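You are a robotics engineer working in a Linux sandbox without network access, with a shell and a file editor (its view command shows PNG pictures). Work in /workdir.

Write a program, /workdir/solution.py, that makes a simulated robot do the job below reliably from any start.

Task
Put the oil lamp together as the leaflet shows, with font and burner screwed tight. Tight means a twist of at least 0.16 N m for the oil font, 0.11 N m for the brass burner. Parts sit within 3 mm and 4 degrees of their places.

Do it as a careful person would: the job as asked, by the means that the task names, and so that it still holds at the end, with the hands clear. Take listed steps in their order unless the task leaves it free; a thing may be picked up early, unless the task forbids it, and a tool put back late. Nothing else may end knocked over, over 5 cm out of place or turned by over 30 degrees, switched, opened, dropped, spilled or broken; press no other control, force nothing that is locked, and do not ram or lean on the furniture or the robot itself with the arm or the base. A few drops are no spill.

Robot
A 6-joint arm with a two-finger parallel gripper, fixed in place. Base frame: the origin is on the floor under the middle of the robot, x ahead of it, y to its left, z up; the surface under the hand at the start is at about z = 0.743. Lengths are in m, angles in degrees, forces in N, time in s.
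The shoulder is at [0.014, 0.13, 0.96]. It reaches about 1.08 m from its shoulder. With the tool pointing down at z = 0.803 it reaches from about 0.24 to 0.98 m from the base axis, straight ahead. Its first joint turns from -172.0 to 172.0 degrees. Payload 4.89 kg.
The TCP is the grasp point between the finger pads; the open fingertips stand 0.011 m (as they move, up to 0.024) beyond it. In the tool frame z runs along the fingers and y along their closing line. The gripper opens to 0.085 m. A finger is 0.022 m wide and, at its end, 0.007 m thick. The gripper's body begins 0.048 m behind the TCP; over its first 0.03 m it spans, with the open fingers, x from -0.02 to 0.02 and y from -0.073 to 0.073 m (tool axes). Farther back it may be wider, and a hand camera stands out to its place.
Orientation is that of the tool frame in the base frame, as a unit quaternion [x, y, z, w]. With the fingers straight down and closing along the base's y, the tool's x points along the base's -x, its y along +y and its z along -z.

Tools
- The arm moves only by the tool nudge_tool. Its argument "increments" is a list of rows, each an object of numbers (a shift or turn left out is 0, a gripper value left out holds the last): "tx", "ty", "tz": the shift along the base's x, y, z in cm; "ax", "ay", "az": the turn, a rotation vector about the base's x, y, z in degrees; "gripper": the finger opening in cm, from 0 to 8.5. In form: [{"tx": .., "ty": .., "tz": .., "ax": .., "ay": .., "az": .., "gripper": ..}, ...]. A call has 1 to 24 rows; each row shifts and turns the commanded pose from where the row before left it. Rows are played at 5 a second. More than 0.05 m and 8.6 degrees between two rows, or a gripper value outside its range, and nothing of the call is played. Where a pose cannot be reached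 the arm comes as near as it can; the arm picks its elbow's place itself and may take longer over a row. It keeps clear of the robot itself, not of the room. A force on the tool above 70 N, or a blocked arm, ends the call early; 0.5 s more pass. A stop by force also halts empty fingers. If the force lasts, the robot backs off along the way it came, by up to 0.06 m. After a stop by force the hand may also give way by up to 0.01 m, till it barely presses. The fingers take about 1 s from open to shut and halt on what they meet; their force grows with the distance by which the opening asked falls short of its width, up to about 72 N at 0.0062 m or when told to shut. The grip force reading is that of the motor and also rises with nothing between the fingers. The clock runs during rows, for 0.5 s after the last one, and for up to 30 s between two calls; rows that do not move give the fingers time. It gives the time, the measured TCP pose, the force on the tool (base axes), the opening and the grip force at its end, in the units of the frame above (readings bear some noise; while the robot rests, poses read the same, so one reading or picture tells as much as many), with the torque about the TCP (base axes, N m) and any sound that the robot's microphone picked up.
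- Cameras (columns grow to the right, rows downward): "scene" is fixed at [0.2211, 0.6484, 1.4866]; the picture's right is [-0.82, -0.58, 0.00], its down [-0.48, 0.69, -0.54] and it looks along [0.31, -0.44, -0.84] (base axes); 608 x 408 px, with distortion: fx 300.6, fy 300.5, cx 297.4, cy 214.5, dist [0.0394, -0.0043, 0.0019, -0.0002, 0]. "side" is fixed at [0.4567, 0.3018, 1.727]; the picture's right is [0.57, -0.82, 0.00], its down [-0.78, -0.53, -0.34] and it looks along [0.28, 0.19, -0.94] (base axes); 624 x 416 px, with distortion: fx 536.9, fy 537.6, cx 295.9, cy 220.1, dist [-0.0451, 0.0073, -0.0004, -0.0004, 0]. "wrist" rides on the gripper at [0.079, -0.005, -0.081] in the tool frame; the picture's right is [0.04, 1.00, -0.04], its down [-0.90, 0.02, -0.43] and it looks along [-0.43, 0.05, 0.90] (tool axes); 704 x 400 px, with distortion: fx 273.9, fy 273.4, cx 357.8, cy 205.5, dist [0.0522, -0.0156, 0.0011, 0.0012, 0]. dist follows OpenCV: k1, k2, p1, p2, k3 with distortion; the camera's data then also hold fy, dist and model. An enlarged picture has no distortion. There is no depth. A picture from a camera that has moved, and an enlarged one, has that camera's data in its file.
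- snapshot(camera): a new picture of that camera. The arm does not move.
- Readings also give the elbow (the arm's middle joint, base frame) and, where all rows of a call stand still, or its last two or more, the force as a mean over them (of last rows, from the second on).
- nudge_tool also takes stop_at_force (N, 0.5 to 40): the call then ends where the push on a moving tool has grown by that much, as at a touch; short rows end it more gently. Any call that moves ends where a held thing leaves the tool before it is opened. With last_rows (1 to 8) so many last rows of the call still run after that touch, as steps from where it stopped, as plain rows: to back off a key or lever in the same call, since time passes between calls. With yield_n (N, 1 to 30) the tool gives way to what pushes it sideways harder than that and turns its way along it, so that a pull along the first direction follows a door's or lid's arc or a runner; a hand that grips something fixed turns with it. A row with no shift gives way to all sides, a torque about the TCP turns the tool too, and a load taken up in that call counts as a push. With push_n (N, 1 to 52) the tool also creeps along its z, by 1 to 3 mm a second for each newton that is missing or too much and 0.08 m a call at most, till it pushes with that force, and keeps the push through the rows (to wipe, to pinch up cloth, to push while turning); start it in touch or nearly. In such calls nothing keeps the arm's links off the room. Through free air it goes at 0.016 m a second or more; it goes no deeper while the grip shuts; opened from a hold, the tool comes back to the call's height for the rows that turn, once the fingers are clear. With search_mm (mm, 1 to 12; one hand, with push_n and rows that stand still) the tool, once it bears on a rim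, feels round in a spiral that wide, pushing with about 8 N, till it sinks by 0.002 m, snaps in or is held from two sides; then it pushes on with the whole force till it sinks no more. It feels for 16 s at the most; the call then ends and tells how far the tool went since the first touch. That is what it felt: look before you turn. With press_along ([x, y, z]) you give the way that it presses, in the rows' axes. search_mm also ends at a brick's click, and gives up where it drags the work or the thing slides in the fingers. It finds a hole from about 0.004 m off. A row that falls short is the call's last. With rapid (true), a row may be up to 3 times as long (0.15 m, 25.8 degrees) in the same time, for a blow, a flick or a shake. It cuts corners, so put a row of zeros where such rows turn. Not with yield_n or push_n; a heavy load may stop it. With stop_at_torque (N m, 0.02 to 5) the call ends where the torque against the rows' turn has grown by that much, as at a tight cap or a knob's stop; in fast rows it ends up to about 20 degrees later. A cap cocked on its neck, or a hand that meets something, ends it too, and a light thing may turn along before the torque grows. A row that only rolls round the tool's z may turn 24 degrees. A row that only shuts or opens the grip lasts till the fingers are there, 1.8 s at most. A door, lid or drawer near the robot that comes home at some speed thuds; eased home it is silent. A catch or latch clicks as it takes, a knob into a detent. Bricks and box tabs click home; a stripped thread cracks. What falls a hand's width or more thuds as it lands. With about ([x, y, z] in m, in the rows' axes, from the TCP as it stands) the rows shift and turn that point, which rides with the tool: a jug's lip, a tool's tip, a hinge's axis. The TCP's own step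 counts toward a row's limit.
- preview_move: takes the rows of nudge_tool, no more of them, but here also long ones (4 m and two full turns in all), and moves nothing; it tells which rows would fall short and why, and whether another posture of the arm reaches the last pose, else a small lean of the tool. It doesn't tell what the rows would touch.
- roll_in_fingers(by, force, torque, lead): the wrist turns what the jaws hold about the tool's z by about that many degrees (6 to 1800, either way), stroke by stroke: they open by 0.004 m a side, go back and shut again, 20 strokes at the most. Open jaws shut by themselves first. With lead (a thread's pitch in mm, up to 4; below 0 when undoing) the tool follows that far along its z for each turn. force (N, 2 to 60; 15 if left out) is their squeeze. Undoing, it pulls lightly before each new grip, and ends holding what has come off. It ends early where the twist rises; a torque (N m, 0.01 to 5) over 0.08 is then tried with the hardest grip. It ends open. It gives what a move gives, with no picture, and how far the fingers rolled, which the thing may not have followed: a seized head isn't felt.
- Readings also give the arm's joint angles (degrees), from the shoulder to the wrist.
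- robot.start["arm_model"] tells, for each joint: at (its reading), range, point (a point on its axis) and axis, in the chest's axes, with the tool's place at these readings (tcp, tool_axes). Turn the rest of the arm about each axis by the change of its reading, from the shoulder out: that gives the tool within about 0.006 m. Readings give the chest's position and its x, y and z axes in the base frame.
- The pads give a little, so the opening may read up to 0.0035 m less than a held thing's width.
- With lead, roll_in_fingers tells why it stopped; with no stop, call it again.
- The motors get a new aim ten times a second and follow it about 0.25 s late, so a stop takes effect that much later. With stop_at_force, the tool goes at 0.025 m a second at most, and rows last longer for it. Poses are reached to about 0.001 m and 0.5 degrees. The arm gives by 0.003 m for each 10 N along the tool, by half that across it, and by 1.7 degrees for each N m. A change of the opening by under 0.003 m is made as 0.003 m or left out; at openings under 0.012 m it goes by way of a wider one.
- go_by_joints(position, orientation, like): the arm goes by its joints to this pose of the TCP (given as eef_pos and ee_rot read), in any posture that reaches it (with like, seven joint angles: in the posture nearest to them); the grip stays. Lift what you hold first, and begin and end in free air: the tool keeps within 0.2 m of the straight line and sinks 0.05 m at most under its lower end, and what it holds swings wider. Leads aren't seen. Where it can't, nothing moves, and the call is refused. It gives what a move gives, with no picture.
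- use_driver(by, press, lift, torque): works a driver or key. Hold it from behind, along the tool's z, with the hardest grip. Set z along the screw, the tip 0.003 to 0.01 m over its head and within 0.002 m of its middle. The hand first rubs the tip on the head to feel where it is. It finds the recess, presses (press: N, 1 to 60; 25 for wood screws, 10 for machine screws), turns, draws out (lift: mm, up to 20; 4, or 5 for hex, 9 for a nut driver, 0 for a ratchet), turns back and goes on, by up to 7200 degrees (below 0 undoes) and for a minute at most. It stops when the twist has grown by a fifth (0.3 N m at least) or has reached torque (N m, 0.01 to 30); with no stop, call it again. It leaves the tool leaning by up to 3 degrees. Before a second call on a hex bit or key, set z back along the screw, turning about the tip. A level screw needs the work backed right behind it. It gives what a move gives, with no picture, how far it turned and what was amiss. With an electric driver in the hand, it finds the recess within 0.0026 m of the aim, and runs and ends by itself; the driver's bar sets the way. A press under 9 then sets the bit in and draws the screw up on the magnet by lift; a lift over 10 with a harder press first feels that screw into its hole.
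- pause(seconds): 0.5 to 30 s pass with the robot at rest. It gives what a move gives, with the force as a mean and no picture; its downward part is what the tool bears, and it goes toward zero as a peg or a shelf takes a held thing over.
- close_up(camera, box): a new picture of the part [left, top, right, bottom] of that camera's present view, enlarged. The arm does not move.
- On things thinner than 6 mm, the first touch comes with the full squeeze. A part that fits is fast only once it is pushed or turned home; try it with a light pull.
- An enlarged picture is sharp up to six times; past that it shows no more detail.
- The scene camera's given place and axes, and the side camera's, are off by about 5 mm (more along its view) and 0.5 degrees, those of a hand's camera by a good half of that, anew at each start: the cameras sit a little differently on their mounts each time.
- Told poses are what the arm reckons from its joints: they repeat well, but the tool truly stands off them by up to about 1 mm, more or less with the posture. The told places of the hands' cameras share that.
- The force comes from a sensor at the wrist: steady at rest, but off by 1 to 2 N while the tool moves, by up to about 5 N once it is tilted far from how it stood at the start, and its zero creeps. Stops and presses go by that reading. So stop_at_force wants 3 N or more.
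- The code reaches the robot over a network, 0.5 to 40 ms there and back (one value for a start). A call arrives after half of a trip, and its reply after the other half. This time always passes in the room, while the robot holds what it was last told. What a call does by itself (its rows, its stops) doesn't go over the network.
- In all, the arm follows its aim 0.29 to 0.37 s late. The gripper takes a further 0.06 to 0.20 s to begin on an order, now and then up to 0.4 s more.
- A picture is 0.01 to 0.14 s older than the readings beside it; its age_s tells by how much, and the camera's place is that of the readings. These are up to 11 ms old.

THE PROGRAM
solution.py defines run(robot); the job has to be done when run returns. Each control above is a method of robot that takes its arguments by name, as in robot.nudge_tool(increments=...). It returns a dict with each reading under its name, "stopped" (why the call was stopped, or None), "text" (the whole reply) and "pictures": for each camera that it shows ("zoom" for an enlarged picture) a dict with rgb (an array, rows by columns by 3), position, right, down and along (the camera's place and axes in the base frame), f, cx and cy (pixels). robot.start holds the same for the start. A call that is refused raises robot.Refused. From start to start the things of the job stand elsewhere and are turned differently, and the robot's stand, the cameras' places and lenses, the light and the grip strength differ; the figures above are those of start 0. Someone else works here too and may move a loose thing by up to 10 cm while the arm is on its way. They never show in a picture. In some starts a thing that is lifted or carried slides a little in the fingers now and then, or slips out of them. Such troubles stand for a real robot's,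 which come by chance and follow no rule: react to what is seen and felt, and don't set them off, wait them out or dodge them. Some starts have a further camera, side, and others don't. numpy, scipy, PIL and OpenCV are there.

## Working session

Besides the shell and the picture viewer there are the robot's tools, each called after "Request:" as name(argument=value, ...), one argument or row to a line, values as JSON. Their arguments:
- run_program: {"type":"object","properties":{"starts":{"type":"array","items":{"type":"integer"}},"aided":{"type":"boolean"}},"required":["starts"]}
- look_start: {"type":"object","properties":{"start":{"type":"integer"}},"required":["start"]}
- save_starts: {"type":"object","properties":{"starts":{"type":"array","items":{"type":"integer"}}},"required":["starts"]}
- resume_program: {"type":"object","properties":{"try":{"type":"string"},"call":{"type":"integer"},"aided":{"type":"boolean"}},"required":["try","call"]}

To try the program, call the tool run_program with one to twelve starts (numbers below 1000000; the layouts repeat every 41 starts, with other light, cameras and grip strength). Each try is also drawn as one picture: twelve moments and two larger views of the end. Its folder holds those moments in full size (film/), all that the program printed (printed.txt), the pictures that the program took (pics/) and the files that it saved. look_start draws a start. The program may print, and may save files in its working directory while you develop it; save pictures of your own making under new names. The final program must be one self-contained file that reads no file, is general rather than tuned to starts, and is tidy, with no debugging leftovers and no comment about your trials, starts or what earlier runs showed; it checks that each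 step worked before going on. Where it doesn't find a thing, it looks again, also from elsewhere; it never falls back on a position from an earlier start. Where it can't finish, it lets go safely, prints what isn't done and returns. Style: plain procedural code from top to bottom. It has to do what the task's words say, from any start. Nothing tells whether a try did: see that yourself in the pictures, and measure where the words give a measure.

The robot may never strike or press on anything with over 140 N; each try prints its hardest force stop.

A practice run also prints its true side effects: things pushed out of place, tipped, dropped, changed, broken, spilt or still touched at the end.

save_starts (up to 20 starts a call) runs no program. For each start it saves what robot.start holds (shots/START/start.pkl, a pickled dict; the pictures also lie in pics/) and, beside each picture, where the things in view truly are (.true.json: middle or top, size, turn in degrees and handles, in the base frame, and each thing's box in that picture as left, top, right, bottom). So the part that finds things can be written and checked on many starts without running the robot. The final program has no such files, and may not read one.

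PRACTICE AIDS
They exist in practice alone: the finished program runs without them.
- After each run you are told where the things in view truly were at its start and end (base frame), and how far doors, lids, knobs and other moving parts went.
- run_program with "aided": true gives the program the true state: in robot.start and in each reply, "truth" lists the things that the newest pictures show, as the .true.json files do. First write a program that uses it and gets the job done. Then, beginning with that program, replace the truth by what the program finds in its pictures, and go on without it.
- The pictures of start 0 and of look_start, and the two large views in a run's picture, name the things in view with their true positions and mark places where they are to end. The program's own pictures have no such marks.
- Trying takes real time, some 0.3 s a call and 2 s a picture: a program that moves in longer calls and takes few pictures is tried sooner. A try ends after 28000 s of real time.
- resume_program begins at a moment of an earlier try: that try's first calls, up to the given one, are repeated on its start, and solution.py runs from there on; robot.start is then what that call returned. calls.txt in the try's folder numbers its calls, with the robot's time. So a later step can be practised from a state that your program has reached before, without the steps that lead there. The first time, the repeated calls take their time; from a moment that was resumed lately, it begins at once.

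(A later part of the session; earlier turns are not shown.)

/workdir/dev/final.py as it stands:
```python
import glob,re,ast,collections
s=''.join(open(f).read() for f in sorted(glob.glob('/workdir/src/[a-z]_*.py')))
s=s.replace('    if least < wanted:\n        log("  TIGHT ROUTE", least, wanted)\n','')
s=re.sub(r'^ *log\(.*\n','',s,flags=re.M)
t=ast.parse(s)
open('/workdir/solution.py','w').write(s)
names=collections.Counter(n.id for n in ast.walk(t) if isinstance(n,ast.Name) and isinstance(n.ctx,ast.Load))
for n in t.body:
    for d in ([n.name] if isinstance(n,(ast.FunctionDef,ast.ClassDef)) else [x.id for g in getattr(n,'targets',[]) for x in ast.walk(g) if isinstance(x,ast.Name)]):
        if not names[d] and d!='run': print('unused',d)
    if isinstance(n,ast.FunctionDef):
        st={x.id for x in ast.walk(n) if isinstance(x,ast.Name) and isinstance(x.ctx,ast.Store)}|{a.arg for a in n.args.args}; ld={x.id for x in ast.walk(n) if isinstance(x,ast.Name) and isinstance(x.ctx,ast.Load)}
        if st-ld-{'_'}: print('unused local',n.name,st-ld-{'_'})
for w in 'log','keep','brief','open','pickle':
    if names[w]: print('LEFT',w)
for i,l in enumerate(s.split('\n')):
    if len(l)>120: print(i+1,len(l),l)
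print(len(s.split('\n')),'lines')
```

```bash
cd /workdir && python3 dev/final.py && sed -n 1,420p solution.py
```

```text
1342 lines
"""Put the oil lamp together: foot, font, burner, flame dome, chimney, shade.

Every part is a solid of revolution. Its pose is found by laying its outline over the edges in
pictures from the wrist camera. Grasps and paths are checked against the same shapes.
Poses are 4 x 4 matrices in the base frame, in metres; a part's origin is the middle of its underside.
"""
import contextlib
import itertools
from functools import lru_cache

import cv2
import numpy as np
from scipy.spatial.transform import Rotation

MM = 0.001
UP = np.array([0.0, 0.0, 1.0])
TOLD_TABLE_HEIGHT = 0.743
BOARD_THICKNESS = 0.008
BOARD_RIM = 0.006
FELT_SIZE = np.array([0.488, 0.248])
LEAFLET_WIDTH = 0.44
LEAFLET_HEIGHT = 0.28
HALF_PAD = 0.011
ARM_RADIUS = 0.05
ROLL_LIMIT = 168
OVER_LOOSE_PARTS = 0.14  # height over the board that clears every loose part
STAND_OFF = 0.045  # length of the straight way into a grasp and out of it
LIFT = 0.035  # how far a part is raised before it is carried
HOVER = 0.005  # how far over the board a part may be let go
RELEASE = 0.009  # how far the fingers open to let go
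SHUT = 0.0003  # opening below which the fingers hold nothing
SHORTFALL = 0.002  # how far over its place a part may touch down

# Half sections (radius, height) in mm at full size: out along the underside, up the outside, down the inside.
SECTIONS = {
    "foot": [(0, 0), (57.9, 0), (57.9, 8.2), (56, 10), (50, 10), (48.5, 15.2), (45, 17), (30, 20), (18, 26),
             (20.1, 29), (16.3, 32.2), (18.1, 37), (4.6, 37), (4.6, 48.8), (0, 48.8)],
    "font": [(0, 12), (5, 12), (5, 0), (18, 0), (18, 12), (31, 18), (40.2, 27.4), (43, 36), (40.4, 45.2), (31, 51.3),
             (18.9, 55), (18.9, 66.6), (13, 66.6), (13, 51.4), (38, 36), (16, 15), (0, 15)],
    "burner": [(0, 0), (5, 0), (5, 22), (10.5, 22), (12.3, 24), (12.3, 30.2), (18, 30.2), (18, 34), (23, 42.5),
               (33.2, 42.5), (33.2, 45.6), (27.5, 45.6), (27.5, 49.5), (23.9, 49.5), (23.9, 61.4), (22.9, 61.4),
               (22.9, 45.6), (12.8, 45.6), (12.8, 50.4), (0, 53)],
    "dome": [(13.8, 0), (16.5, 0), (16.5, 12.5), (14.7, 19), (10.6, 23.5), (8.7, 23.5), (12.1, 18.7), (13.8, 12)],
    "chimney": [(19.1, 0), (21.6, 0), (21.6, 17), (24.7, 29), (26, 40), (24.8, 52.4), (20.1, 70.5), (18.2, 90),
                (18.1, 126), (15.5, 126), (15.8, 90), (17.7, 70.5), (22.2, 52), (23.7, 40), (22.1, 28.5), (19.1, 16.5)],
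    "shade": [(28.5, 0), (31.7, 0), (31.7, 8.6), (40, 15.9), (46.1, 29.7), (46.4, 40.7), (44.8, 51.8), (43.3, 61.4),
              (45.9, 70.2), (51.3, 76.6), (48, 76.6), (42.6, 69.7), (40.1, 61), (41.5, 52), (43.2, 40.7),
              (42.9, 30), (36.8, 16), (28.5, 8.2)],
    "knob": [(18, 31), (39.5, 31), (39.5, 41.5), (18, 41.5)],
    "cup": [(12.7, 0), (21.2, 0), (21.2, 33), (12.7, 33)],
    "post": [(0, 0), (17, 0), (17, 4), (8.6, 16.3), (0, 16.3)],
    "pin": [(0, 0), (5, 0), (5, 10), (0, 10)],
}
# The wooden rests that are built into the board, in mm from its middle.
RESTS = {"cup": (-60, -136, 0), "post": (70, -131, 0), "pin": (-60, 150, 0)}
# How far from an outline its edge is sought, in mm, round by round of a fit.
FINE_REACHES = (6, 4, 2.5, 1.5, 1.5, 1, 1, 0.7, 0.7)
ORDER = ["foot", "font", "burner", "dome", "chimney", "shade"]
# How far a loose part may lean, with the ways that it lies most safely first.
RESTING_TILTS = {"foot": [0], "shade": [0, 180, 83, 50], "font": [0, 51, 132, 180], "burner": [55, 120, 180, 37, 0],
                 "dome": [0, 92, 180, 20], "chimney": [0, 95, 180]}
# The share of a part's outline that must lie on edges in close-ups for the part to count as found.
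LEAST_SHARE = {"foot": 0.35, "font": 0.45, "burner": 0.4, "dome": 0.5, "chimney": 0.22, "shade": 0.37}
# Bands to grip a part across: radius and height of the band's edge in mm, and the side of that edge the pads are on.
BANDS = {
    "foot": [(20.1, 27, 1)],
    "font": [(18.9, 56.5, 1), (18, 10.5, -1)],
    "burner": [(26.3, 51, 1), (12.3, 29, -1)],
    "dome": [(16.5, 6, 1), (16.5, 2.5, 1), (16.5, 15, -1)],
    "chimney": [(18.3, 96, 1), (26, 27, 1), (21.6, 16, -1)],
    "shade": [(31.7, 7.5, -1)],
}
# What each part goes on, and heights over that in mm: where it sits, where it is let go and where it begins to enter.
SEATS = {"font": ("foot", 37, 40.8, 49), "burner": ("font", 36.2, 40, 67), "dome": ("burner", 45.3, 60, 63),
         "chimney": ("burner", 45.3, 45.3, 69), "shade": ("burner", 45.3, 45.3, 172)}
# How far over its seat a part may be, in mm, before it is screwed down and in the end.
ON_THREAD, SEATED = 7.5, 1.8
SCREWED = ["font", "burner"]
# The twist in N m at which a part counts as tight: what the task asks, and a margin for the sensor.
TIGHT_TWIST = 0.26
MOST_STOPOVERS = 3
ATTEMPTS = 10

state = {}


class Mishap(Exception):
    """A step did not go as planned."""


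# ---------------------------------------------------------------- geometry

def unit(v):
    v = np.asarray(v, float)
    return v / (np.linalg.norm(v, axis=-1, keepdims=True) + 1e-12)


def heading(degrees):
    return np.array([np.cos(np.radians(degrees)), np.sin(np.radians(degrees)), 0.0])


def bearing(v):
    return np.degrees(np.arctan2(v[1], v[0]))


def angle(a, b):
    return np.degrees(np.arccos(np.clip(unit(a) @ unit(b), -1, 1)))


def frame(origin, z=UP, x=(0.8, 0.6, 0.01)):
    """The pose at origin with this z axis, and its x axis as near to x as can be."""
    z = unit(z)
    x = unit(np.asarray(x) - z * (z @ np.asarray(x)))
    pose = np.eye(4)
    pose[:3] = np.column_stack([x, np.cross(z, x), z, origin])
    return pose


def motion(shift=(0, 0, 0), turn=(0, 0, 0)):
    pose = np.eye(4)
    pose[:3, :3] = cv2.Rodrigues(np.radians(np.asarray(turn, float)))[0]
    pose[:3, 3] = shift
    return pose


def shifted(pose, by):
    return motion(by) @ pose


def inverse(pose):
    return np.linalg.inv(pose)


def apply(pose, points):
    return np.asarray(points, float) @ pose[:3, :3].T + pose[:3, 3]


def on_axis(pose, height_mm):
    return pose[:3, 3] + pose[:3, 2] * height_mm * MM * state["scale"]


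def tilt(pose):
    return angle(pose[:3, 2], UP)


# ---------------------------------------------------------------- shapes of the parts and of the hand

def revolve(radius, height, azimuth):
    return np.stack(np.broadcast_arrays(radius * np.cos(azimuth), radius * np.sin(azimuth), height), -1)


@lru_cache
def extent(name):
    """Height of a part's middle, and the radius of the ball round it that holds the part, in mm."""
    section = np.array(SECTIONS[name], float)
    centre = (section[:, 1].min() + section[:, 1].max()) / 2
    return centre, np.hypot(section[:, 0], section[:, 1] - centre).max()


def middle(name, pose):
    return on_axis(pose, extent(name)[0])


def seat_of(name):
    """The pose of a part in its place on the lamp."""
    base, height = SEATS[name][:2]
    return frame(on_axis(state["things"][base], height))


def apart(name, pose, other):
    return np.linalg.norm(middle(name, pose) - middle(name, other))


def moved(name, pose, other):
    """How far the ends of a part's axis lie apart in the two poses, at the most."""
    return max(np.linalg.norm(on_axis(pose, height) - on_axis(other, height)) for height in (0, 2 * extent(name)[0]))


@lru_cache
def distance_table(name):
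    """Signed distance from the section in mm, on a grid of 0.2 mm that starts 40 mm under the part."""
    solid = np.zeros((1050, 500), np.uint8)
    cv2.fillPoly(solid, [np.round((np.array(SECTIONS[name]) + [0, 40]) * 5).astype(np.int32)], 1)
    return (cv2.distanceTransform(1 - solid, cv2.DIST_L2, 5) - cv2.distanceTransform(solid, cv2.DIST_L2, 5)) / 5


def section_distance(name, points_mm):
    table = distance_table(name)
    row, column = (points_mm[..., 2] + 40) * 5, np.hypot(points_mm[..., 0], points_mm[..., 1]) * 5
    i, j = np.clip(row, 0, table.shape[0] - 1), np.minimum(column, table.shape[1] - 1)
    return table[np.rint(i).astype(int), np.rint(j).astype(int)] + np.hypot(row - i, column - j) / 5


def to_part(pose, points):
    return (points - pose[:3, 3]) @ pose[:3, :3] / (MM * state["scale"])


def from_part(pose, points_mm):
    return apply(pose, points_mm * MM * state["scale"])


@lru_cache
def skin(name, spacing):
    """Samples of the circles at the section's corners, and of the section's sides."""
    section = np.array(SECTIONS[name], float)
    along = unit(np.roll(section, -1, 0) - section)
    circles, sides = [], []
    for i, (radius, height) in enumerate(section):
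        before, after, following = along[i - 1], along[i], section[(i + 1) % len(section)]
        if radius > 0:
            azimuth = np.linspace(0, 2 * np.pi, int(2 * np.pi * radius / spacing) + 2, endpoint=False) + i
            bend = np.degrees(np.arctan2(before[0] * after[1] - before[1] * after[0], before @ after))
            circles.append(np.column_stack([revolve(radius, height, azimuth), revolve(1, 0, azimuth + np.pi / 2),
                                            revolve(before[1], -before[0], azimuth),
                                            revolve(after[1], -after[0], azimuth), np.full(len(azimuth), bend)]))
        count = int(np.linalg.norm(following - section[i]) / spacing + 0.5)
        if abs(after[1]) > 0.05 and radius + following[0] > 0:
            sides += [[*(section[i] + (following - section[i]) * (k + 0.5) / count), *after] for k in range(count)]
    return np.vstack(circles), np.array(sides)


def part_points(name, pose):
    return from_part(pose, skin(name, 6.0)[0][:, :3])


def hidden_by(name, points_mm, eye_mm):
    """Which of the points the part hides from the eye, all in the part's frame."""
    centre, radius = extent(name)
    rays = unit(eye_mm - points_mm)
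    nearest = np.sum(([0, 0, centre] - points_mm) * rays, 1)
    near = np.linalg.norm(points_mm + rays * np.maximum(nearest, 0)[:, None] - [0, 0, centre], axis=1) < radius
    steps = np.maximum(nearest[near, None] + np.arange(-radius, radius, 1.0), 1.0)
    depth = section_distance(name, points_mm[near, None] + rays[near, None] * steps[..., None])
    near[near] = (depth < -0.45).any(1)
    return near


def outline(name, pose, eye, spacing):
    """Points (mm) and tangents, in the part's frame, of the creases and contours that show from the eye."""
    circles, sides = skin(name, spacing)
    eye = to_part(pose, eye)
    sight = eye - circles[:, :3]
    first, second = np.sum(circles[:, 6:9] * sight, 1) > 0, np.sum(circles[:, 9:12] * sight, 1) > 0
    glass = name == "chimney"
    contour = (first != second) & ((circles[:, 12] > 0) | glass)
    crease = (abs(circles[:, 12]) > 42) & (first | second | glass)
    shown = contour | crease
    points, tangents = [circles[shown, :3]], [circles[shown, 3:6]]
    cosine = (sides[:, 0] - sides[:, 2] / sides[:, 3] * (sides[:, 1] - eye[2])) / (np.hypot(*eye[:2]) + 1e-9)
    grazed = sides[abs(cosine) < 1]
    for sign in (-1, 1):
        azimuth = np.arctan2(eye[1], eye[0]) + sign * np.arccos(cosine[abs(cosine) < 1])
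        points.append(revolve(grazed[:, 0], grazed[:, 1], azimuth))
        tangents.append(revolve(grazed[:, 2], grazed[:, 3], azimuth))
    points, tangents = np.vstack(points), np.vstack(tangents)
    seen = np.full(len(points), True) if glass else ~hidden_by(name, points, eye)
    return points[seen], tangents[seen]


def fingertip(width):
    """How far the fingertips stand beyond the TCP at this opening."""
    return np.sqrt(0.0572 ** 2 - (width / 2 - 0.0055) ** 2) - 0.0326


def hand_blocks(width):
    """The hand as blocks of 2 x 2 x 2 corners in the tool frame. The first six are pads, finger backs and knuckles."""
    y, tip = width / 2 / MM, fingertip(width) / MM
    fingers = [(11, (y, y + 7, tip), (y, y + 7, tip - 38)),
               (8, (y + 7, y + 13, tip - 7), (y + 7, y + 14, tip - 38)),
               (18, (y + 3, y + 16, tip - 39), (y + 1, y + 34, tip - 47)),
               (19, (y + 1, y + 34, tip - 47), (8, 73, -78))]
    body = [((-20, 20), (-25, 25, -48), (-42, 42, -78)),
            ((-58, 40), (-42, 42, -83), (-42, 42, -140)),
            ((62, 108), (-24, 20, -76), (-24, 20, -115))]
    blocks = [((-x, x), *[(side * a, side * b, z) for a, b, z in ends]) for x, *ends in fingers for side in (-1, 1)]
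    return np.array([[[[(x, y, z) for x in xs] for y in ys] for *ys, z in ends] for xs, *ends in blocks + body]) * MM


@lru_cache
def hand_points(width_mm):
    """Points over the hand's surface, closest together on the fingers."""
    points = []
    for index, block in enumerate(hand_blocks(width_mm * MM)):
        counts = [int(np.linalg.norm(np.diff(block, axis=k), axis=-1).max() / (0.006 if index < 4 else 0.014)) + 2
                  for k in range(3)]
        grid = np.array(list(itertools.product(*[np.linspace(0, 1, n) for n in counts])))
        grid = grid[((grid == 0) | (grid == 1)).any(1)]
        weights = np.stack([1 - grid, grid], -1)
        points.append(np.einsum("ni,nj,nk,ijkc->nc", weights[:, 0], weights[:, 1], weights[:, 2], block))
    return np.vstack(points)


# ---------------------------------------------------------------- the arm

def read_arm(start):
    """Link lengths from the arm model, and the wrist camera's told place on the hand."""
    model = start["arm_model"]
    point, axis = np.array(model["point"]), np.array(model["axis"])
    state["shoulder"] = point[0] + start["chest position"]
    state["upper"] = np.linalg.norm(np.cross(point[3] - point[1], axis[1]))
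    state["fore"] = np.linalg.norm(np.cross(point[4] - point[3], axis[1]))
    state["aside"] = (point[5] - point[0]) @ axis[1]
    state["link"] = abs((point[6] - point[5]) @ axis[5])
    state["hand"] = (np.array(model["tcp"]) - point[5]) @ axis[6]
    note(start)
    state["lens"] = start["pictures"]["wrist"]
    state["mount"] = inverse(state["tool"]) @ camera_pose(state["lens"])


def wrist_axes(position, z):
    """The wrist's centre, the normal of the arm's plane and the direction of the wrist link."""
    wrist = position - z * state["hand"]
    out = wrist - state["shoulder"]
    normal = heading(bearing(out) - np.degrees(np.arcsin(min(1, state["aside"] / np.hypot(*out[:2])))) + 90)
    return wrist, normal, unit(np.cross(z, normal))


def how_far_out(points):
    return np.linalg.norm((points - state["shoulder"])[..., :2], axis=-1)


def roll_of(tool):
    """The angle of the last joint at this tool pose."""
    link = wrist_axes(tool[:3, 3], tool[:3, 2])[2]
    return np.degrees(np.arctan2(tool[:3, 1] @ link, -tool[:3, 0] @ link))


def tool_pose(position, z, roll):
    z = unit(z)
    return frame(position, z, -wrist_axes(position, z)[2]) @ motion(turn=(0, 0, roll))


def arm_points(tool, spare):
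    """Points along the wrist and forearm, or None where the pose is out of easy reach."""
    wrist, normal, link = wrist_axes(tool[:3, 3], tool[:3, 2])
    knuckle = wrist - link * state["link"]
    end = knuckle - normal * state["aside"]
    out = end - state["shoulder"]
    span, upper, fore = np.linalg.norm(out), state["upper"], state["fore"]
    if span > upper + fore - spare or out @ np.cross(normal, UP) < 0.2 or abs(tool[:3, 2] @ normal) > 0.94 - 5 * spare:
        return None
    along = (span ** 2 + upper ** 2 - fore ** 2) / (2 * span)
    elbow = state["shoulder"] + unit(out) * along + np.cross(unit(out), normal) * np.sqrt(upper ** 2 - along ** 2)
    forearm = np.linspace(end, elbow, 8)
    hand = apply(tool, [(0.09, 0, -0.1), (0, 0, -0.1), (0, 0, 0)])
    gap = np.linalg.norm(hand[:, None] - forearm, axis=-1).min()
    bend = np.degrees(np.arctan2(np.cross(link, end - elbow) @ normal, link @ (end - elbow)))
    if gap < 0.11 + min(2.5 * spare, 0.02) or not -150 < bend < 179 - 500 * spare:
        return None
    return np.vstack([wrist + tool[:3, 2] * 0.06, np.linspace(wrist, knuckle, 3), (knuckle + end) / 2, forearm])


def note(reply):
    state["tool"] = np.eye(4)
    state["tool"][:3] = np.column_stack([Rotation.from_quat(reply["ee_rot"]).as_matrix(), reply["eef_pos"]])
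    state["width"] = reply["width"]
    return reply


def row(start, end):
    shift = (end[:3, 3] - start[:3, 3]) * 100
    turn = Rotation.from_matrix(end[:3, :3] @ start[:3, :3].T).as_rotvec(degrees=True)
    return dict(zip(("tx", "ty", "tz", "ax", "ay", "az"), map(float, [*shift, *turn])))


def between(start, end, step=0.04, turn=7.5):
    """Tool poses from start to end on a straight line, with the last joint kept inside its range."""
    rolls = roll_of(start), roll_of(end)
    count = 1
    while True:
        poses = [tool_pose(start[:3, 3] * (1 - t) + end[:3, 3] * t, start[:3, 2] * (1 - t) + end[:3, 2] * t,
                           rolls[0] * (1 - t) + rolls[1] * t) for t in np.linspace(0, 1, count + 1)]
        rows = np.array([list(row(a, b).values()) for a, b in zip(poses, poses[1:])])
        excess = np.max(np.linalg.norm(rows.reshape(-1, 2, 3), axis=2) / [100 * step, turn])
        if excess <= 1:
            return poses[1:]
        count = max(count + 1, int(count * excess))


# ---------------------------------------------------------------- pictures

def camera_pose(picture):
    return frame(picture["position"], picture["along"], picture["right"])


def make_view(picture, on_hand=True):
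    """A picture without distortion, with what is needed to project into it."""
    rgb = np.ascontiguousarray(picture["rgb"], np.uint8)
    lens = np.array([[picture["f"], 0, picture["cx"]], [0, picture.get("fy", picture["f"]), picture["cy"]], [0, 0, 1]])
    free = np.full(rgb.shape[:2], 255, np.uint8)
    if "dist" in picture:
        rgb, free = (cv2.undistort(image, lens, np.array(picture["dist"], float)) for image in (rgb, free))
    free = cv2.erode(free, np.ones((7, 7)), borderValue=0)
    view = {"rgb": rgb, "lens": lens, "told": camera_pose(picture), "on_hand": on_hand, "tool": state["tool"]}
    if on_hand:
        margin = int(lens[0, 0] * (0.02 if state["calibrated"] else 0.08))
        for block in hand_blocks(state["width"])[:9]:
            hull = cv2.convexHull(project(view, apply(state["tool"], block.reshape(8, 3))).astype(np.int32))
            cv2.fillConvexPoly(free, hull, 0)
            cv2.polylines(free, [hull], True, 0, margin)
    view["free"] = free == 255
    return view


def camera_of(view):
    return view["told"] @ motion(*state["mount_error"].reshape(2, 3)) if view["on_hand"] else view["told"]


def project(view, points):
    camera = camera_of(view)
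    local = (points - camera[:3, 3]) @ camera[:3, :3]
    return local[..., :2] / np.maximum(local[..., 2:], 0.01) * view["lens"].diagonal()[:2] + view["lens"][:2, 2]


def pixel_size(view, point):
    camera = camera_of(view)
    return (point - camera[:3, 3]) @ camera[:3, 2] / view["lens"][0, 0]


def in_sight(view, pixels):
```

```bash
cd /workdir && sed -n 420,900p solution.py
```

```text
def in_sight(view, pixels):
    rows, columns = view["free"].shape
    at = np.clip(pixels, 0, [columns - 1, rows - 1]).astype(int)
    return view["free"][at[..., 1], at[..., 0]]


def sample(image, pixels):
    return cv2.remap(image, pixels.astype(np.float32), None, cv2.INTER_LINEAR, borderMode=cv2.BORDER_REPLICATE)


def snapshot(camera="wrist"):
    return make_view(state["robot"].snapshot(camera=camera)["pictures"][camera], camera == "wrist")


def close_up(points, margin):
    """An enlarged wrist picture that holds these points, with a margin round them."""
    lens = state["lens"]
    local = apply(inverse(state["tool"] @ state["mount"] @ motion(*state["mount_error"].reshape(2, 3))), points)
    depth = np.maximum(local[:, 2:], 0.03)
    pixels = local[:, :2] / depth * lens["f"] + [lens["cx"], lens["cy"]]
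    size = np.array(lens["rgb"].shape[1::-1])
    pad = margin * lens["f"] / depth.mean()
    low = np.clip(pixels.min(0) - pad, 0, size - 40)
    high = np.clip(pixels.max(0) + pad, low + 40, size)
    reply = state["robot"].close_up(camera="wrist", box=[int(v) for v in (*low, *high)])
    return make_view(reply["pictures"]["zoom"])


def viewpoint(point, distance, azimuth, elevation, spin=0):
    """The tool pose from which the wrist camera sees the point in this direction, clear of the fingers."""
    sight = heading(azimuth) * np.cos(np.radians(elevation)) - UP * np.sin(np.radians(elevation))
    camera = frame(point - sight * distance, sight, heading(azimuth + 90))
    return camera @ motion(turn=(0, 0, spin)) @ motion(turn=(-9, 0, 0)) @ inverse(state["mount"])


# ---------------------------------------------------------------- laying outlines over edges

def tones(view):
    """The picture as lightness and two weighted colour differences, whatever its exposure."""
    if "tones" not in view:
        rgb = view["rgb"].astype(np.float32)
        level = np.log(rgb + 0.35 * rgb.mean())
        view["tones"] = level @ np.array([[0.3, 1.2, 0.5], [0.5, -1.2, 0.5], [0.2, 0, -1.0]], np.float32)
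    return view["tones"]


def seen_outline(name, pose, view, spacing, others=()):
    """Outline points that neither the hand nor other parts hide, with their pixels and normals in the view.

    The glass chimney hides nothing, and its faint edges are lost in front of the burner."""
    eye = camera_of(view)[:3, 3]
    points, tangents = outline(name, pose, eye, spacing)
    world = from_part(pose, points)
    pixels = project(view, world)
    normals = unit(project(view, from_part(pose, points + tangents * 0.1)) - pixels)[:, ::-1] * [1, -1]
    seen = in_sight(view, pixels)
    for other, place in others:
        if other != "chimney":
            seen &= ~hidden_by(other, to_part(place, world), to_part(place, eye))
        if (name, other) == ("chimney", "burner"):
            past_gallery = np.linalg.norm(np.cross(unit(world - eye), on_axis(place, 49) - eye), axis=1)
            seen &= past_gallery > 0.033 * state["scale"]
    return points[seen], pixels[seen], normals[seen]


def nearest_edges(view, pixels, normals, reach):
    """For each pixel, the offset along its normal to the likeliest edge within reach, and that edge's weight."""
    blur = max(1, int(reach / 5))
    if ("blurred", blur) not in view:
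        view["blurred", blur] = cv2.GaussianBlur(tones(view), (0, 0), 0.8 * blur)
    offsets = np.arange(-int(reach / blur * 2) - 2, int(reach / blur * 2) + 3) * blur / 2
    line = pixels[:, None] + normals[:, None] * offsets[:, None]
    tangents = normals[:, None, ::-1] * [1, -1] * blur
    profiles = np.array([sample(view["blurred", blur], line + tangents * k) for k in (-2, -1, 0, 1, 2)])
    across = np.linalg.norm(np.gradient(profiles.mean(0), axis=1), axis=-1) * 2
    lengthwise = np.linalg.norm(profiles[3] - profiles[1], axis=-1) / 2
    strength = np.maximum(across - 1.5 * lengthwise, 0)[:, 1:-1]
    before, here, after = across[:, :-2], across[:, 1:-1], across[:, 2:]
    weight = strength ** 2 / (strength ** 2 + 0.012 ** 2) * (here >= before) * (here > after)
    best = np.arange(len(pixels)), (weight * strength ** 0.3 * np.exp(-(offsets[1:-1] / reach) ** 2 * 1.5)).argmax(1)
    peak = (before - after)[best] / (2 * (before - 2 * here + after)[best] - 1e-9)
    return offsets[1:-1][best[1]] + np.clip(peak, -0.5, 0.5) * blur / 2, weight[best]


def fit(name, pose, views, reaches, others=(), calibrate=False, stiffness=0.01):
    """Move the part till its outline lies on edges, searching each of the reaches (mm) in turn.

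    With calibrate, the size of the parts and the error of the camera's mount are found as well.
    Gives the pose and the share of the outline that found an edge."""
    centre = motion(UP * extent(name)[0] * MM)
    steps = np.array([MM, MM, MM, 1, 1] + ([0.01, MM, MM, MM, 0.1, 0.1, 0.1] if calibrate else []))
    prior = np.array([stiffness] * 5 + [0.1] * 7)[:len(steps)]
    scale, mount_error, change = state["scale"], state["mount_error"], np.zeros(len(steps))

    def changed(by):
        by = by * steps
        if calibrate:
            state["scale"], state["mount_error"] = scale + by[5], mount_error + by[6:]
        return pose @ centre @ motion(by[:3], (*by[3:5], 0)) @ inverse(centre)

    share = 0.0
    for reach in reaches:
        found, now = [], changed(change)
        for view in views:
            size = pixel_size(view, middle(name, now)) / MM
            points, pixels, normals = seen_outline(name, now, view, 1.5 if size < 0.6 else 3.0, others)
            if len(points) > 8 and size > 0:
                offsets, weights = nearest_edges(view, pixels, normals, max(reach / size, 1.5))
                found.append((view, points, pixels + normals * offsets[:, None], normals * size, weights,
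                              np.full(len(points), max(reach / 3, 0.6 * size))))
        if not found:
            return now, 0.0

        def misses(by):
            at = changed(by)
            return np.concatenate([np.sum((project(view, from_part(at, points)) - edges) * normals, 1)
                                   for view, points, edges, normals, _, _ in found])

        weights, tolerance = (np.concatenate([entry[k] for entry in found]) for k in (4, 5))
        miss = misses(change)
        slope = np.column_stack([(misses(change + step) - miss) / 0.01 for step in np.eye(len(steps)) * 0.01])
        step = np.zeros(len(steps))
        for _ in range(4):
            trust = weights / (1 + ((miss + slope @ step) / tolerance) ** 2)
            step = -np.linalg.solve(slope.T * trust @ slope + np.diag(prior), slope.T * trust @ miss + prior * change)
        change = change + step
        share = np.mean(weights * np.exp(-((miss + slope @ step) / tolerance / 1.5) ** 2))
    return changed(change), share


def best_fit(name, guess, views, stiffness=0.01, margin=0.03):
    """The fit close to the guess, unless a shifted, leaning or sunken guess leads to one better by the margin."""
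    def fit_from(pose, reaches):
        return fit(name, pose, views, reaches, other_things(name), stiffness=stiffness)

    def fits_round(pose, shift, lean, reaches):
        centre = motion(UP * extent(name)[0] * MM)
        changes = [motion(way * shift) for way in np.vstack([np.zeros(3), np.eye(3), -np.eye(3)])]
        changes += [motion(turn=heading(azimuth) * lean) for azimuth in range(0, 360, 90)]
        return [fit_from(pose @ centre @ change @ inverse(centre), reaches) for change in changes]

    fits = fits_round(guess, 0.003, 3, FINE_REACHES[3:]) + fits_round(guess, 0.008, 18, FINE_REACHES)
    fits += [fit_from(shifted(guess, -UP * drop), FINE_REACHES[3:]) for drop in np.arange(0.005, 0.018, 0.002)]
    for shift, lean in (0.005, 4), (0.0025, 2):
        fits += fits_round(max(fits, key=lambda entry: entry[1])[0], shift, lean, FINE_REACHES[3:])
    best = max(fits, key=lambda entry: entry[1])
    return best if best[1] > fits[0][1] + margin else fits[0]


# ---------------------------------------------------------------- finding things

def plane_grid(origin, forward, sideways, step):
    """Points of a level plane, in rows along the x axis of origin and columns along its y axis."""
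    x, y = np.meshgrid(np.arange(*forward, step), np.arange(*sideways, step), indexing="ij")
    return apply(origin, np.stack([x, y, 0 * x], -1))


def plane_colours(views, grid):
    """Log colours of the grid's points in each view, masked where the view does not show them."""
    layers = []
    for view in views:
        pixels = project(view, grid)
        layers.append(np.ma.array(np.log(sample(view["rgb"], pixels) + 10.0),
                                  mask=np.repeat(~in_sight(view, pixels)[..., None], 3, -1)))
    return np.ma.stack(layers)


def felt_patch(view):
    """The green patch most like the board: how far its size is off, and its frame with x away from the robot."""
    grid = plane_grid(motion(UP * (TOLD_TABLE_HEIGHT + BOARD_THICKNESS)), (-0.6, 1.3), (-1.3, 1.3), 0.005)
    red, green, blue = plane_colours([view], grid)[0].filled(0).transpose(2, 0, 1)
    greenness = np.minimum(green - red, 2 * green - red - blue - 0.05) * (green > blue - 0.08)
    best = np.inf, None
    for least in 0.02, 0.05, 0.1, 0.16, 0.23:
        felt = cv2.morphologyEx(cv2.medianBlur(np.uint8(greenness > least), 3), cv2.MORPH_OPEN, np.ones((3, 3)))
        _, labels, stats, _ = cv2.connectedComponentsWithStats(cv2.morphologyEx(felt, cv2.MORPH_CLOSE, np.ones((5, 5))))
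        for label in np.flatnonzero(stats[1:, 4] > 200) + 1:
            centre, size, turn = cv2.minAreaRect(np.float32(grid[labels == label][:, :2]))
            cover = stats[label, 4] * 0.005 ** 2 / np.prod(size)
            misfit = abs(np.sort(size)[::-1] / FELT_SIZE - 0.97).max() + max(0, 0.6 - cover)
            forward = heading(turn + 90 * (size[0] > size[1]))
            if misfit < best[0] and np.hypot(*centre) < 1.05:
                best = misfit, frame([*centre, grid[0, 0, 2]], UP, forward * np.sign(forward[:2] @ centre))
    return best


def measure_board(views, scales):
    """The board's height, at which the views agree best, then its frame and scale from the rim of its felt."""
    def agreement(rise):
        grid = plane_grid(shifted(state["board"], UP * rise), (-0.15, 0.15), (-0.27, 0.27), 0.002)
        red = plane_colours(views, grid)[..., 0]
        detail = np.array([layer - cv2.GaussianBlur(layer, (0, 0), 3) for layer in red.data]).clip(0, 0.3) * ~red.mask
        return np.sum(detail.sum(0) ** 2 - (detail ** 2).sum(0))

    board = shifted(state["board"], UP * max(np.arange(-0.03, 0.03, 0.001), key=agreement))
    fits = []
    for turn in np.arange(-8, 8.1, 0.5):
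        turned = board @ motion(turn=(0, 0, turn))
        colours = np.ma.median(plane_colours(views, plane_grid(turned, (-0.2, 0.2), (-0.32, 0.32), 0.002)), 0).filled(0)
        wood = cv2.GaussianBlur(1.3 * colours[..., 0] - colours[..., 1], (0, 0), 1)
        across = np.gradient(wood, axis=0)[:, 50:270].clip(-0.08, 0.08).mean(1)
        along = np.gradient(wood, axis=1)[45:155].clip(-0.08, 0.08).mean(0)
        for scale in scales:
            length, depth = np.rint(FELT_SIZE * scale / 0.002).astype(int)
            rows, columns = across[depth:] - across[:-depth], along[length:] - along[:-length]
            centre = (rows.argmax() + depth / 2) * 0.002 - 0.2, (columns.argmax() + length / 2) * 0.002 - 0.32, 0
            fits.append((rows.max() + columns.max(), turned @ motion(centre), scale))
    _, state["board"], state["scale"] = max(fits, key=lambda entry: entry[0])


def blue_mask(view):
    """Where the picture shows something blue, which no part of the lamp is."""
    red, green, blue = np.log(cv2.blur(view["rgb"], (5, 5)) + 10.0).transpose(2, 0, 1)
    mask = cv2.erode(((blue > red + 0.35) & (blue > green)).astype(np.uint8), np.ones((5, 5)))
    return cv2.dilate(mask, np.ones((21, 21))) > 0


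def brass_map(view):
    """How yellow and how glittering the picture is at each pixel, from 0 to 1."""
    _, green, blue = np.log(cv2.blur(view["rgb"], (3, 3)) + 10.0).transpose(2, 0, 1)
    light = tones(view)[..., 0]
    glitter = cv2.blur(abs(light - cv2.medianBlur(light, 5)), (7, 7))
    return np.interp(green - blue, (0.15, 0.4), (0, 1)) * np.interp(glitter, (0.012, 0.032), (0, 1))


def find_leaflet(views):
    """The frame at the middle of the leaflet's front edge, and half its width."""
    def warmth(grid):
        colours = np.ma.median(plane_colours(views, grid), 0)
        return colours[..., 0] - colours[..., 2]

    table = shifted(state["board"], -UP * BOARD_THICKNESS)
    wood = np.ma.median(warmth(plane_grid(table, (-0.3, -0.16), (-0.2, 0.2), 0.004)))
    edges = [(0.8, *state["leaflet"])]
    for turn in range(-24, 25):
        origin = table @ motion(turn=(0, 0, turn))
        grid = plane_grid(origin, (0.1, 0.38), (-0.7, 0.7), 0.004)
        behind = warmth(grid).filled(wood)
        paper = np.float32((behind > -0.3) & (behind < 0.55 * wood))
        step = cv2.blur(paper[3:] + paper[2:-1] - paper[1:-2] - paper[:-3], (int(LEAFLET_WIDTH / 0.004), 1))
        edges.append((step.max(), frame(grid[1:].reshape(-1, 3)[step.argmax()], UP, origin[:3, 0]), LEAFLET_WIDTH / 2))
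    return max(edges, key=lambda edge: edge[0])[1:]


def on_leaflet(points, margin):
    edge, half_width = state["leaflet"]
    behind, sideways, _ = apply(inverse(edge), points).T
    return (behind > -margin) & (abs(sideways) < half_width + margin)


def edge_maps(view):
    """How plainly an edge of each of eight directions lies near each pixel."""
    if "edges" not in view:
        image = cv2.GaussianBlur(tones(view), (0, 0), 0.8)
        down, right = np.gradient(image, axis=(0, 1))
        slopes = np.array([np.linalg.norm(right * np.cos(a) + down * np.sin(a), axis=-1)
                           for a in np.arange(8) * np.pi / 8], np.float32)
        strength = np.maximum(slopes - 1.7 * np.roll(slopes, 4, 0), 0)
        maps = np.array([cv2.GaussianBlur(cv2.dilate(layer, np.ones((2, 2))), (0, 0), 0.8)
                         for layer in strength / (strength + 0.03)])
        view["edges"] = maps - maps.mean(0)
    return view["edges"]


def resting_pose(name, place, lean, azimuth):
    """The part leaning by so many degrees, with its middle over the place and its lowest point level with it."""
    radius, height = np.array(SECTIONS[name]).T
    sine, cosine = np.sin(np.radians(lean)), np.cos(np.radians(lean))
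    axis = heading(azimuth) * sine + UP * cosine
    rise = -np.min((height - extent(name)[0]) * cosine - radius * sine)
    return frame(place + (UP * rise - axis * extent(name)[0]) * MM * state["scale"], axis)


def resting_turns(name):
    step = 10 if name == "chimney" else 20
    return [(lean, azimuth) for lean in RESTING_TILTS[name] for azimuth in range(0, 360, step if lean % 180 else 360)]


def match(name, pose, shifts, views, maps):
    """How well the part's outline meets edges in the views, for each shift of the pose."""
    total, count = np.zeros(len(shifts)), np.zeros(len(shifts))
    centre = middle(name, pose)
    for view, (edges, free) in zip(views, maps):
        moves = project(view, centre + shifts)
        if in_sight(view, moves).any():
            _, pixels, normals = seen_outline(name, pose, dict(view, free=np.full((1, 1), True)), 5.0)
            direction = np.rint(np.arctan2(normals[:, 1], normals[:, 0]) / np.pi * 8).astype(int) % 8
            at = np.rint(pixels + (moves - project(view, centre))[:, None]).astype(int)
            index = at[..., 1].clip(0, free.shape[0] - 1) * free.shape[1] + at[..., 0].clip(0, free.shape[1] - 1)
            total += edges.take(index + direction * free.size).mean(1)
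            count += free.take(index).mean(1)
    return total / (count + 0.7)


def other_things(name):
    return [(other, pose) for other, pose in state["things"].items() if other != name]


def lies_low(name, pose):
    """Whether the part's lowest point is about at the height of the table or of the board."""
    return -BOARD_THICKNESS - 0.006 < part_points(name, pose)[:, 2].min() - state["board"][2, 3] < 0.006


def search_maps(name, view):
    """The signs of a part in a picture, and the pixels that neither known things nor the board's rim explain."""
    y, x = (FELT_SIZE / 2 + BOARD_RIM) * state["scale"]
    corners = project(view, apply(state["board"], [(x, y, 0), (x, -y, 0), (-x, -y, 0), (-x, y, 0)]))
    taken = cv2.polylines(np.uint8(~view["free"]), [np.int32(corners)], True, 1, 7)
    for other, pose in other_things(name):
        if other not in ("chimney", "post"):
            cv2.fillConvexPoly(taken, cv2.convexHull(np.int32(project(view, part_points(other, pose)))), 1)
    free = cv2.dilate(taken, np.ones((3, 3))) == 0
    signs = edge_maps(view) + np.float32(0.25 * brass_map(view) if name == "burner" else 0)
    return signs * (free & ~blue_mask(view)), free


def search(name, views):
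    """Yields likely poses of a loose part anywhere round the board, trying the likeliest places first."""
    maps = [search_maps(name, view) for view in views]
    board_axes = frame((0, 0, 0), UP, state["board"][:3, 0])
    shifts = plane_grid(board_axes, (-0.03, 0.031), (-0.03, 0.031), 0.003).reshape(-1, 3)
    tiles = plane_grid(shifted(state["board"], -UP * 0.002), (-0.42, 0.31), (-0.42, 0.43), 0.06).reshape(-1, 3)
    tiles = tiles[~on_leaflet(tiles, -0.02)]
    tiles[off_board(tiles) > 0.02, 2] -= 0.006

    def best_in(tile, turn):
        pose = resting_pose(name, tile, *turn)
        scores = match(name, pose, shifts, views, maps) * ~on_leaflet(tile + shifts, 0.015)
        return scores.max(), shifted(pose, shifts[scores.argmax()])

    def variety(tile):
        levels = []
        for view, (signs, free) in zip(views, maps):
            pixels = project(view, tile + UP * 0.02 + shifts * 1.6)
            column, line = pixels.astype(int).clip(0, np.array(free.shape)[::-1] - 1).T
            if free[line, column].mean() > 0.3:
                levels.append(np.sort(np.maximum(signs[:, line, column] - 0.15, 0).mean(1))[2])
        return np.median(levels) if levels else 0

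    promise = np.array([(best_in(tile, (0, 0))[0], variety(tile)) for tile in tiles])
    tiles = tiles[list(dict.fromkeys(np.argsort(-promise, axis=0).ravel()))]
    found, tried = [], []
    for batch, least, quota in (tiles[:6], 0.37, 2), (tiles[6:30], 0.33, 3), (tiles[30:], 0.2, 6):
        hits, kept = [best_in(tile, turn) for tile in batch for turn in resting_turns(name)], []
        for _, pose in sorted(hits, key=lambda hit: -hit[0]):
            alike = sum(apart(name, pose, other) < 0.03 for other in kept)
            if len(kept) < 10 and alike < (7 if name == "burner" else 4):
                kept.append(pose)
        for guess in kept:
            pose, share = fit(name, guess, views, (6, 5, 4, 3, 2, 2), other_things(name), stiffness=0.05)
            if lies_low(name, pose):
                found.append((match(name, pose, np.zeros((1, 3)), views, maps)[0] + 0.3 * min(share, 0.4), pose))
        for score, pose in sorted(found, key=lambda hit: -hit[0]):
            plain = score > least * (0.7 if name == "chimney" else 1)
            if plain and len(tried) < quota and all(moved(name, pose, other) > 0.008 for other in tried):
                tried.append(pose)
                yield pose


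def find_rests(views):
    """The wooden rests that belong to the board, with the board whichever way round shows them best."""
    maps = [(edge_maps(view), view["free"]) for view in views]
    ways = [{name: frame(from_part(state["board"], sign * np.array(place))) for name, place in RESTS.items()}
            for sign in (1, -1)]
    return max(ways, key=lambda way: sum(match(*rest, np.zeros((1, 3)), views, maps)[0] for rest in way.items()))


# ---------------------------------------------------------------- moving

def off_board(points):
    local = abs(apply(inverse(state["board"]), points)[..., 1::-1])
    return np.max(local - (FELT_SIZE / 2 + BOARD_RIM) * state["scale"], -1)


def part_distance(name, pose, points):
    local, shapes = to_part(pose, points), [name, "knob"] if name == "burner" else [name]
    return np.min([section_distance(shape, local) for shape in shapes], 0) * MM * state["scale"]


def free_space(points, skip=None):
    """How far each point is from the table, the board, the leaflet and all things but the one to skip."""
    edge, half_width = state["leaflet"]
    behind, sideways, height = apply(inverse(edge), points).T
    leaflet = np.max([height * 0.5 - behind * 0.87, abs(sideways) - half_width, height - LEAFLET_HEIGHT], 0)
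    return np.min([height, np.maximum(height - BOARD_THICKNESS, off_board(points)), leaflet - 0.01]
                  + [part_distance(*thing, points) for thing in other_things(skip)], 0)


def clearance(tool, width, skip=None, spare=0.008):
    """How far hand and arm stay from everything at this pose; below zero also where it is out of reach."""
    arm = arm_points(tool, spare)
    if arm is None or abs(roll_of(tool)) > ROLL_LIMIT:
        return -1.0
    room = free_space(np.vstack([arm, apply(tool, hand_points(round(width / MM)))]), skip)
    return min(room[:len(arm)].min() - ARM_RADIUS, room[len(arm):].min())


def within_reach(tool):
    """The nearest pose, toward the robot or away from it, that the arm reaches with ease."""
    out = heading(bearing(tool[:3, 3] - state["shoulder"]))
    nearby = (shifted(tool, out * step) for step in sorted(np.arange(-40, 40) * 0.01, key=abs))
    return next((pose for pose in nearby if arm_points(pose, 0.012) is not None), tool)


def nudge(rows, **options):
    """Play rows. Any stop but a touch that was being felt for is a mishap."""
    reply = note(state["robot"].nudge_tool(increments=rows, **options))
    if reply["stopped"] and "asked" not in reply["stopped"] and "search_mm" not in options:
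        raise Mishap(f"the move was {reply['stopped'].split(';')[0]}")
    return reply


def play(poses, rest=0, **options):
    """Go through the tool poses, then stand still for so many rows. Tells whether a touch stopped it."""
    chain = [state["tool"], *poses] + poses[-1:] * rest
    rows = [row(a, b) for a, b in zip(chain, chain[1:])]
    return any(nudge(rows[first:first + 24], **options)["stopped"] for first in range(0, len(rows), 24))


def slide(target, step=0.015, rest=2, **options):
    return play(between(state["tool"], target, step, 5.0), rest, **options)


def settle(target):
    """Go to a near pose as exactly as the arm can."""
    for _ in range(3):
        tool = state["tool"]
        if np.linalg.norm(tool[:3, 3] - target[:3, 3]) > 0.0006 or angle(tool[:3, 2], target[:3, 2]) > 0.3:
            slide(target)


def grip(width):
    return nudge([{"gripper": float(np.clip(width * 100, 0, 8.5))}, {}])


def route(target):
    """Tool poses to the target over the lowest clear arch, if need be with the hand upright on the way; or None."""
    def room(tool):
        held = [free_space(part_points(name, tool @ pose)).min() for name, pose in state["held"].items()]
        return min([clearance(tool, state["width"], spare=0), *held])

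    start, routes = state["tool"], []
    wanted = max(0.002, min(0.03, 0.8 * room(start), 0.8 * room(target)))
    for upright, height in itertools.product((False, True), max(start[2, 3], target[2, 3]) + np.arange(0, 0.3, 0.03)):
        tops = [within_reach(shifted(end, UP * (height - end[2, 3]))) if end[2, 3] < height else end
                for end in (start, target)]
        if upright:
            tops[1:1] = [within_reach(tool_pose(top[:3, 3], -UP, roll_of(top))) for top in tops]
        legs = [(a, b) for a, b in zip([start, *tops], [*tops, target]) if a is not b]
        routes.append((min(room(tool) for leg in legs for tool in between(*leg, 0.02, 10.0)), legs))
        if routes[-1][0] >= wanted:
            break
    least, legs = max(routes, key=lambda entry: entry[0])
    if least < min(0, room(start)) - 0.002:
        return None
    return [tool for leg in legs for tool in between(*leg, 0.025 if state["held"] else 0.04)]


def travel(target):
    poses = route(target)
    if poses is None:
        raise Mishap("there is no clear way for the arm")
    play(poses, 2)


# ---------------------------------------------------------------- looking

def find_board(pictures):
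    """Look from high up toward where the first pictures show green felt, then to both sides, till the board shows."""
    hints = sorted((felt_patch(make_view(picture, camera == "wrist")) for camera, picture in pictures.items()),
                   key=lambda patch: patch[0])
    places = [board[:3, 3] for misfit, board in hints if misfit < 0.4]
    ahead = bearing(pictures["wrist"]["position"])
    places += [heading(ahead + turn) * 0.8 + UP * TOLD_TABLE_HEIGHT for turn in (0, 35, -35)]
    slide(within_reach(shifted(state["tool"], UP * (TOLD_TABLE_HEIGHT + 0.34 - state["tool"][2, 3]))), 0.04)
    for place in places:
        for _ in range(2):
            play(between(state["tool"], within_reach(viewpoint(place, 0.56, bearing(place), 62))), 2)
            misfit, board = felt_patch(snapshot())
            if misfit > 0.3:
                break
```

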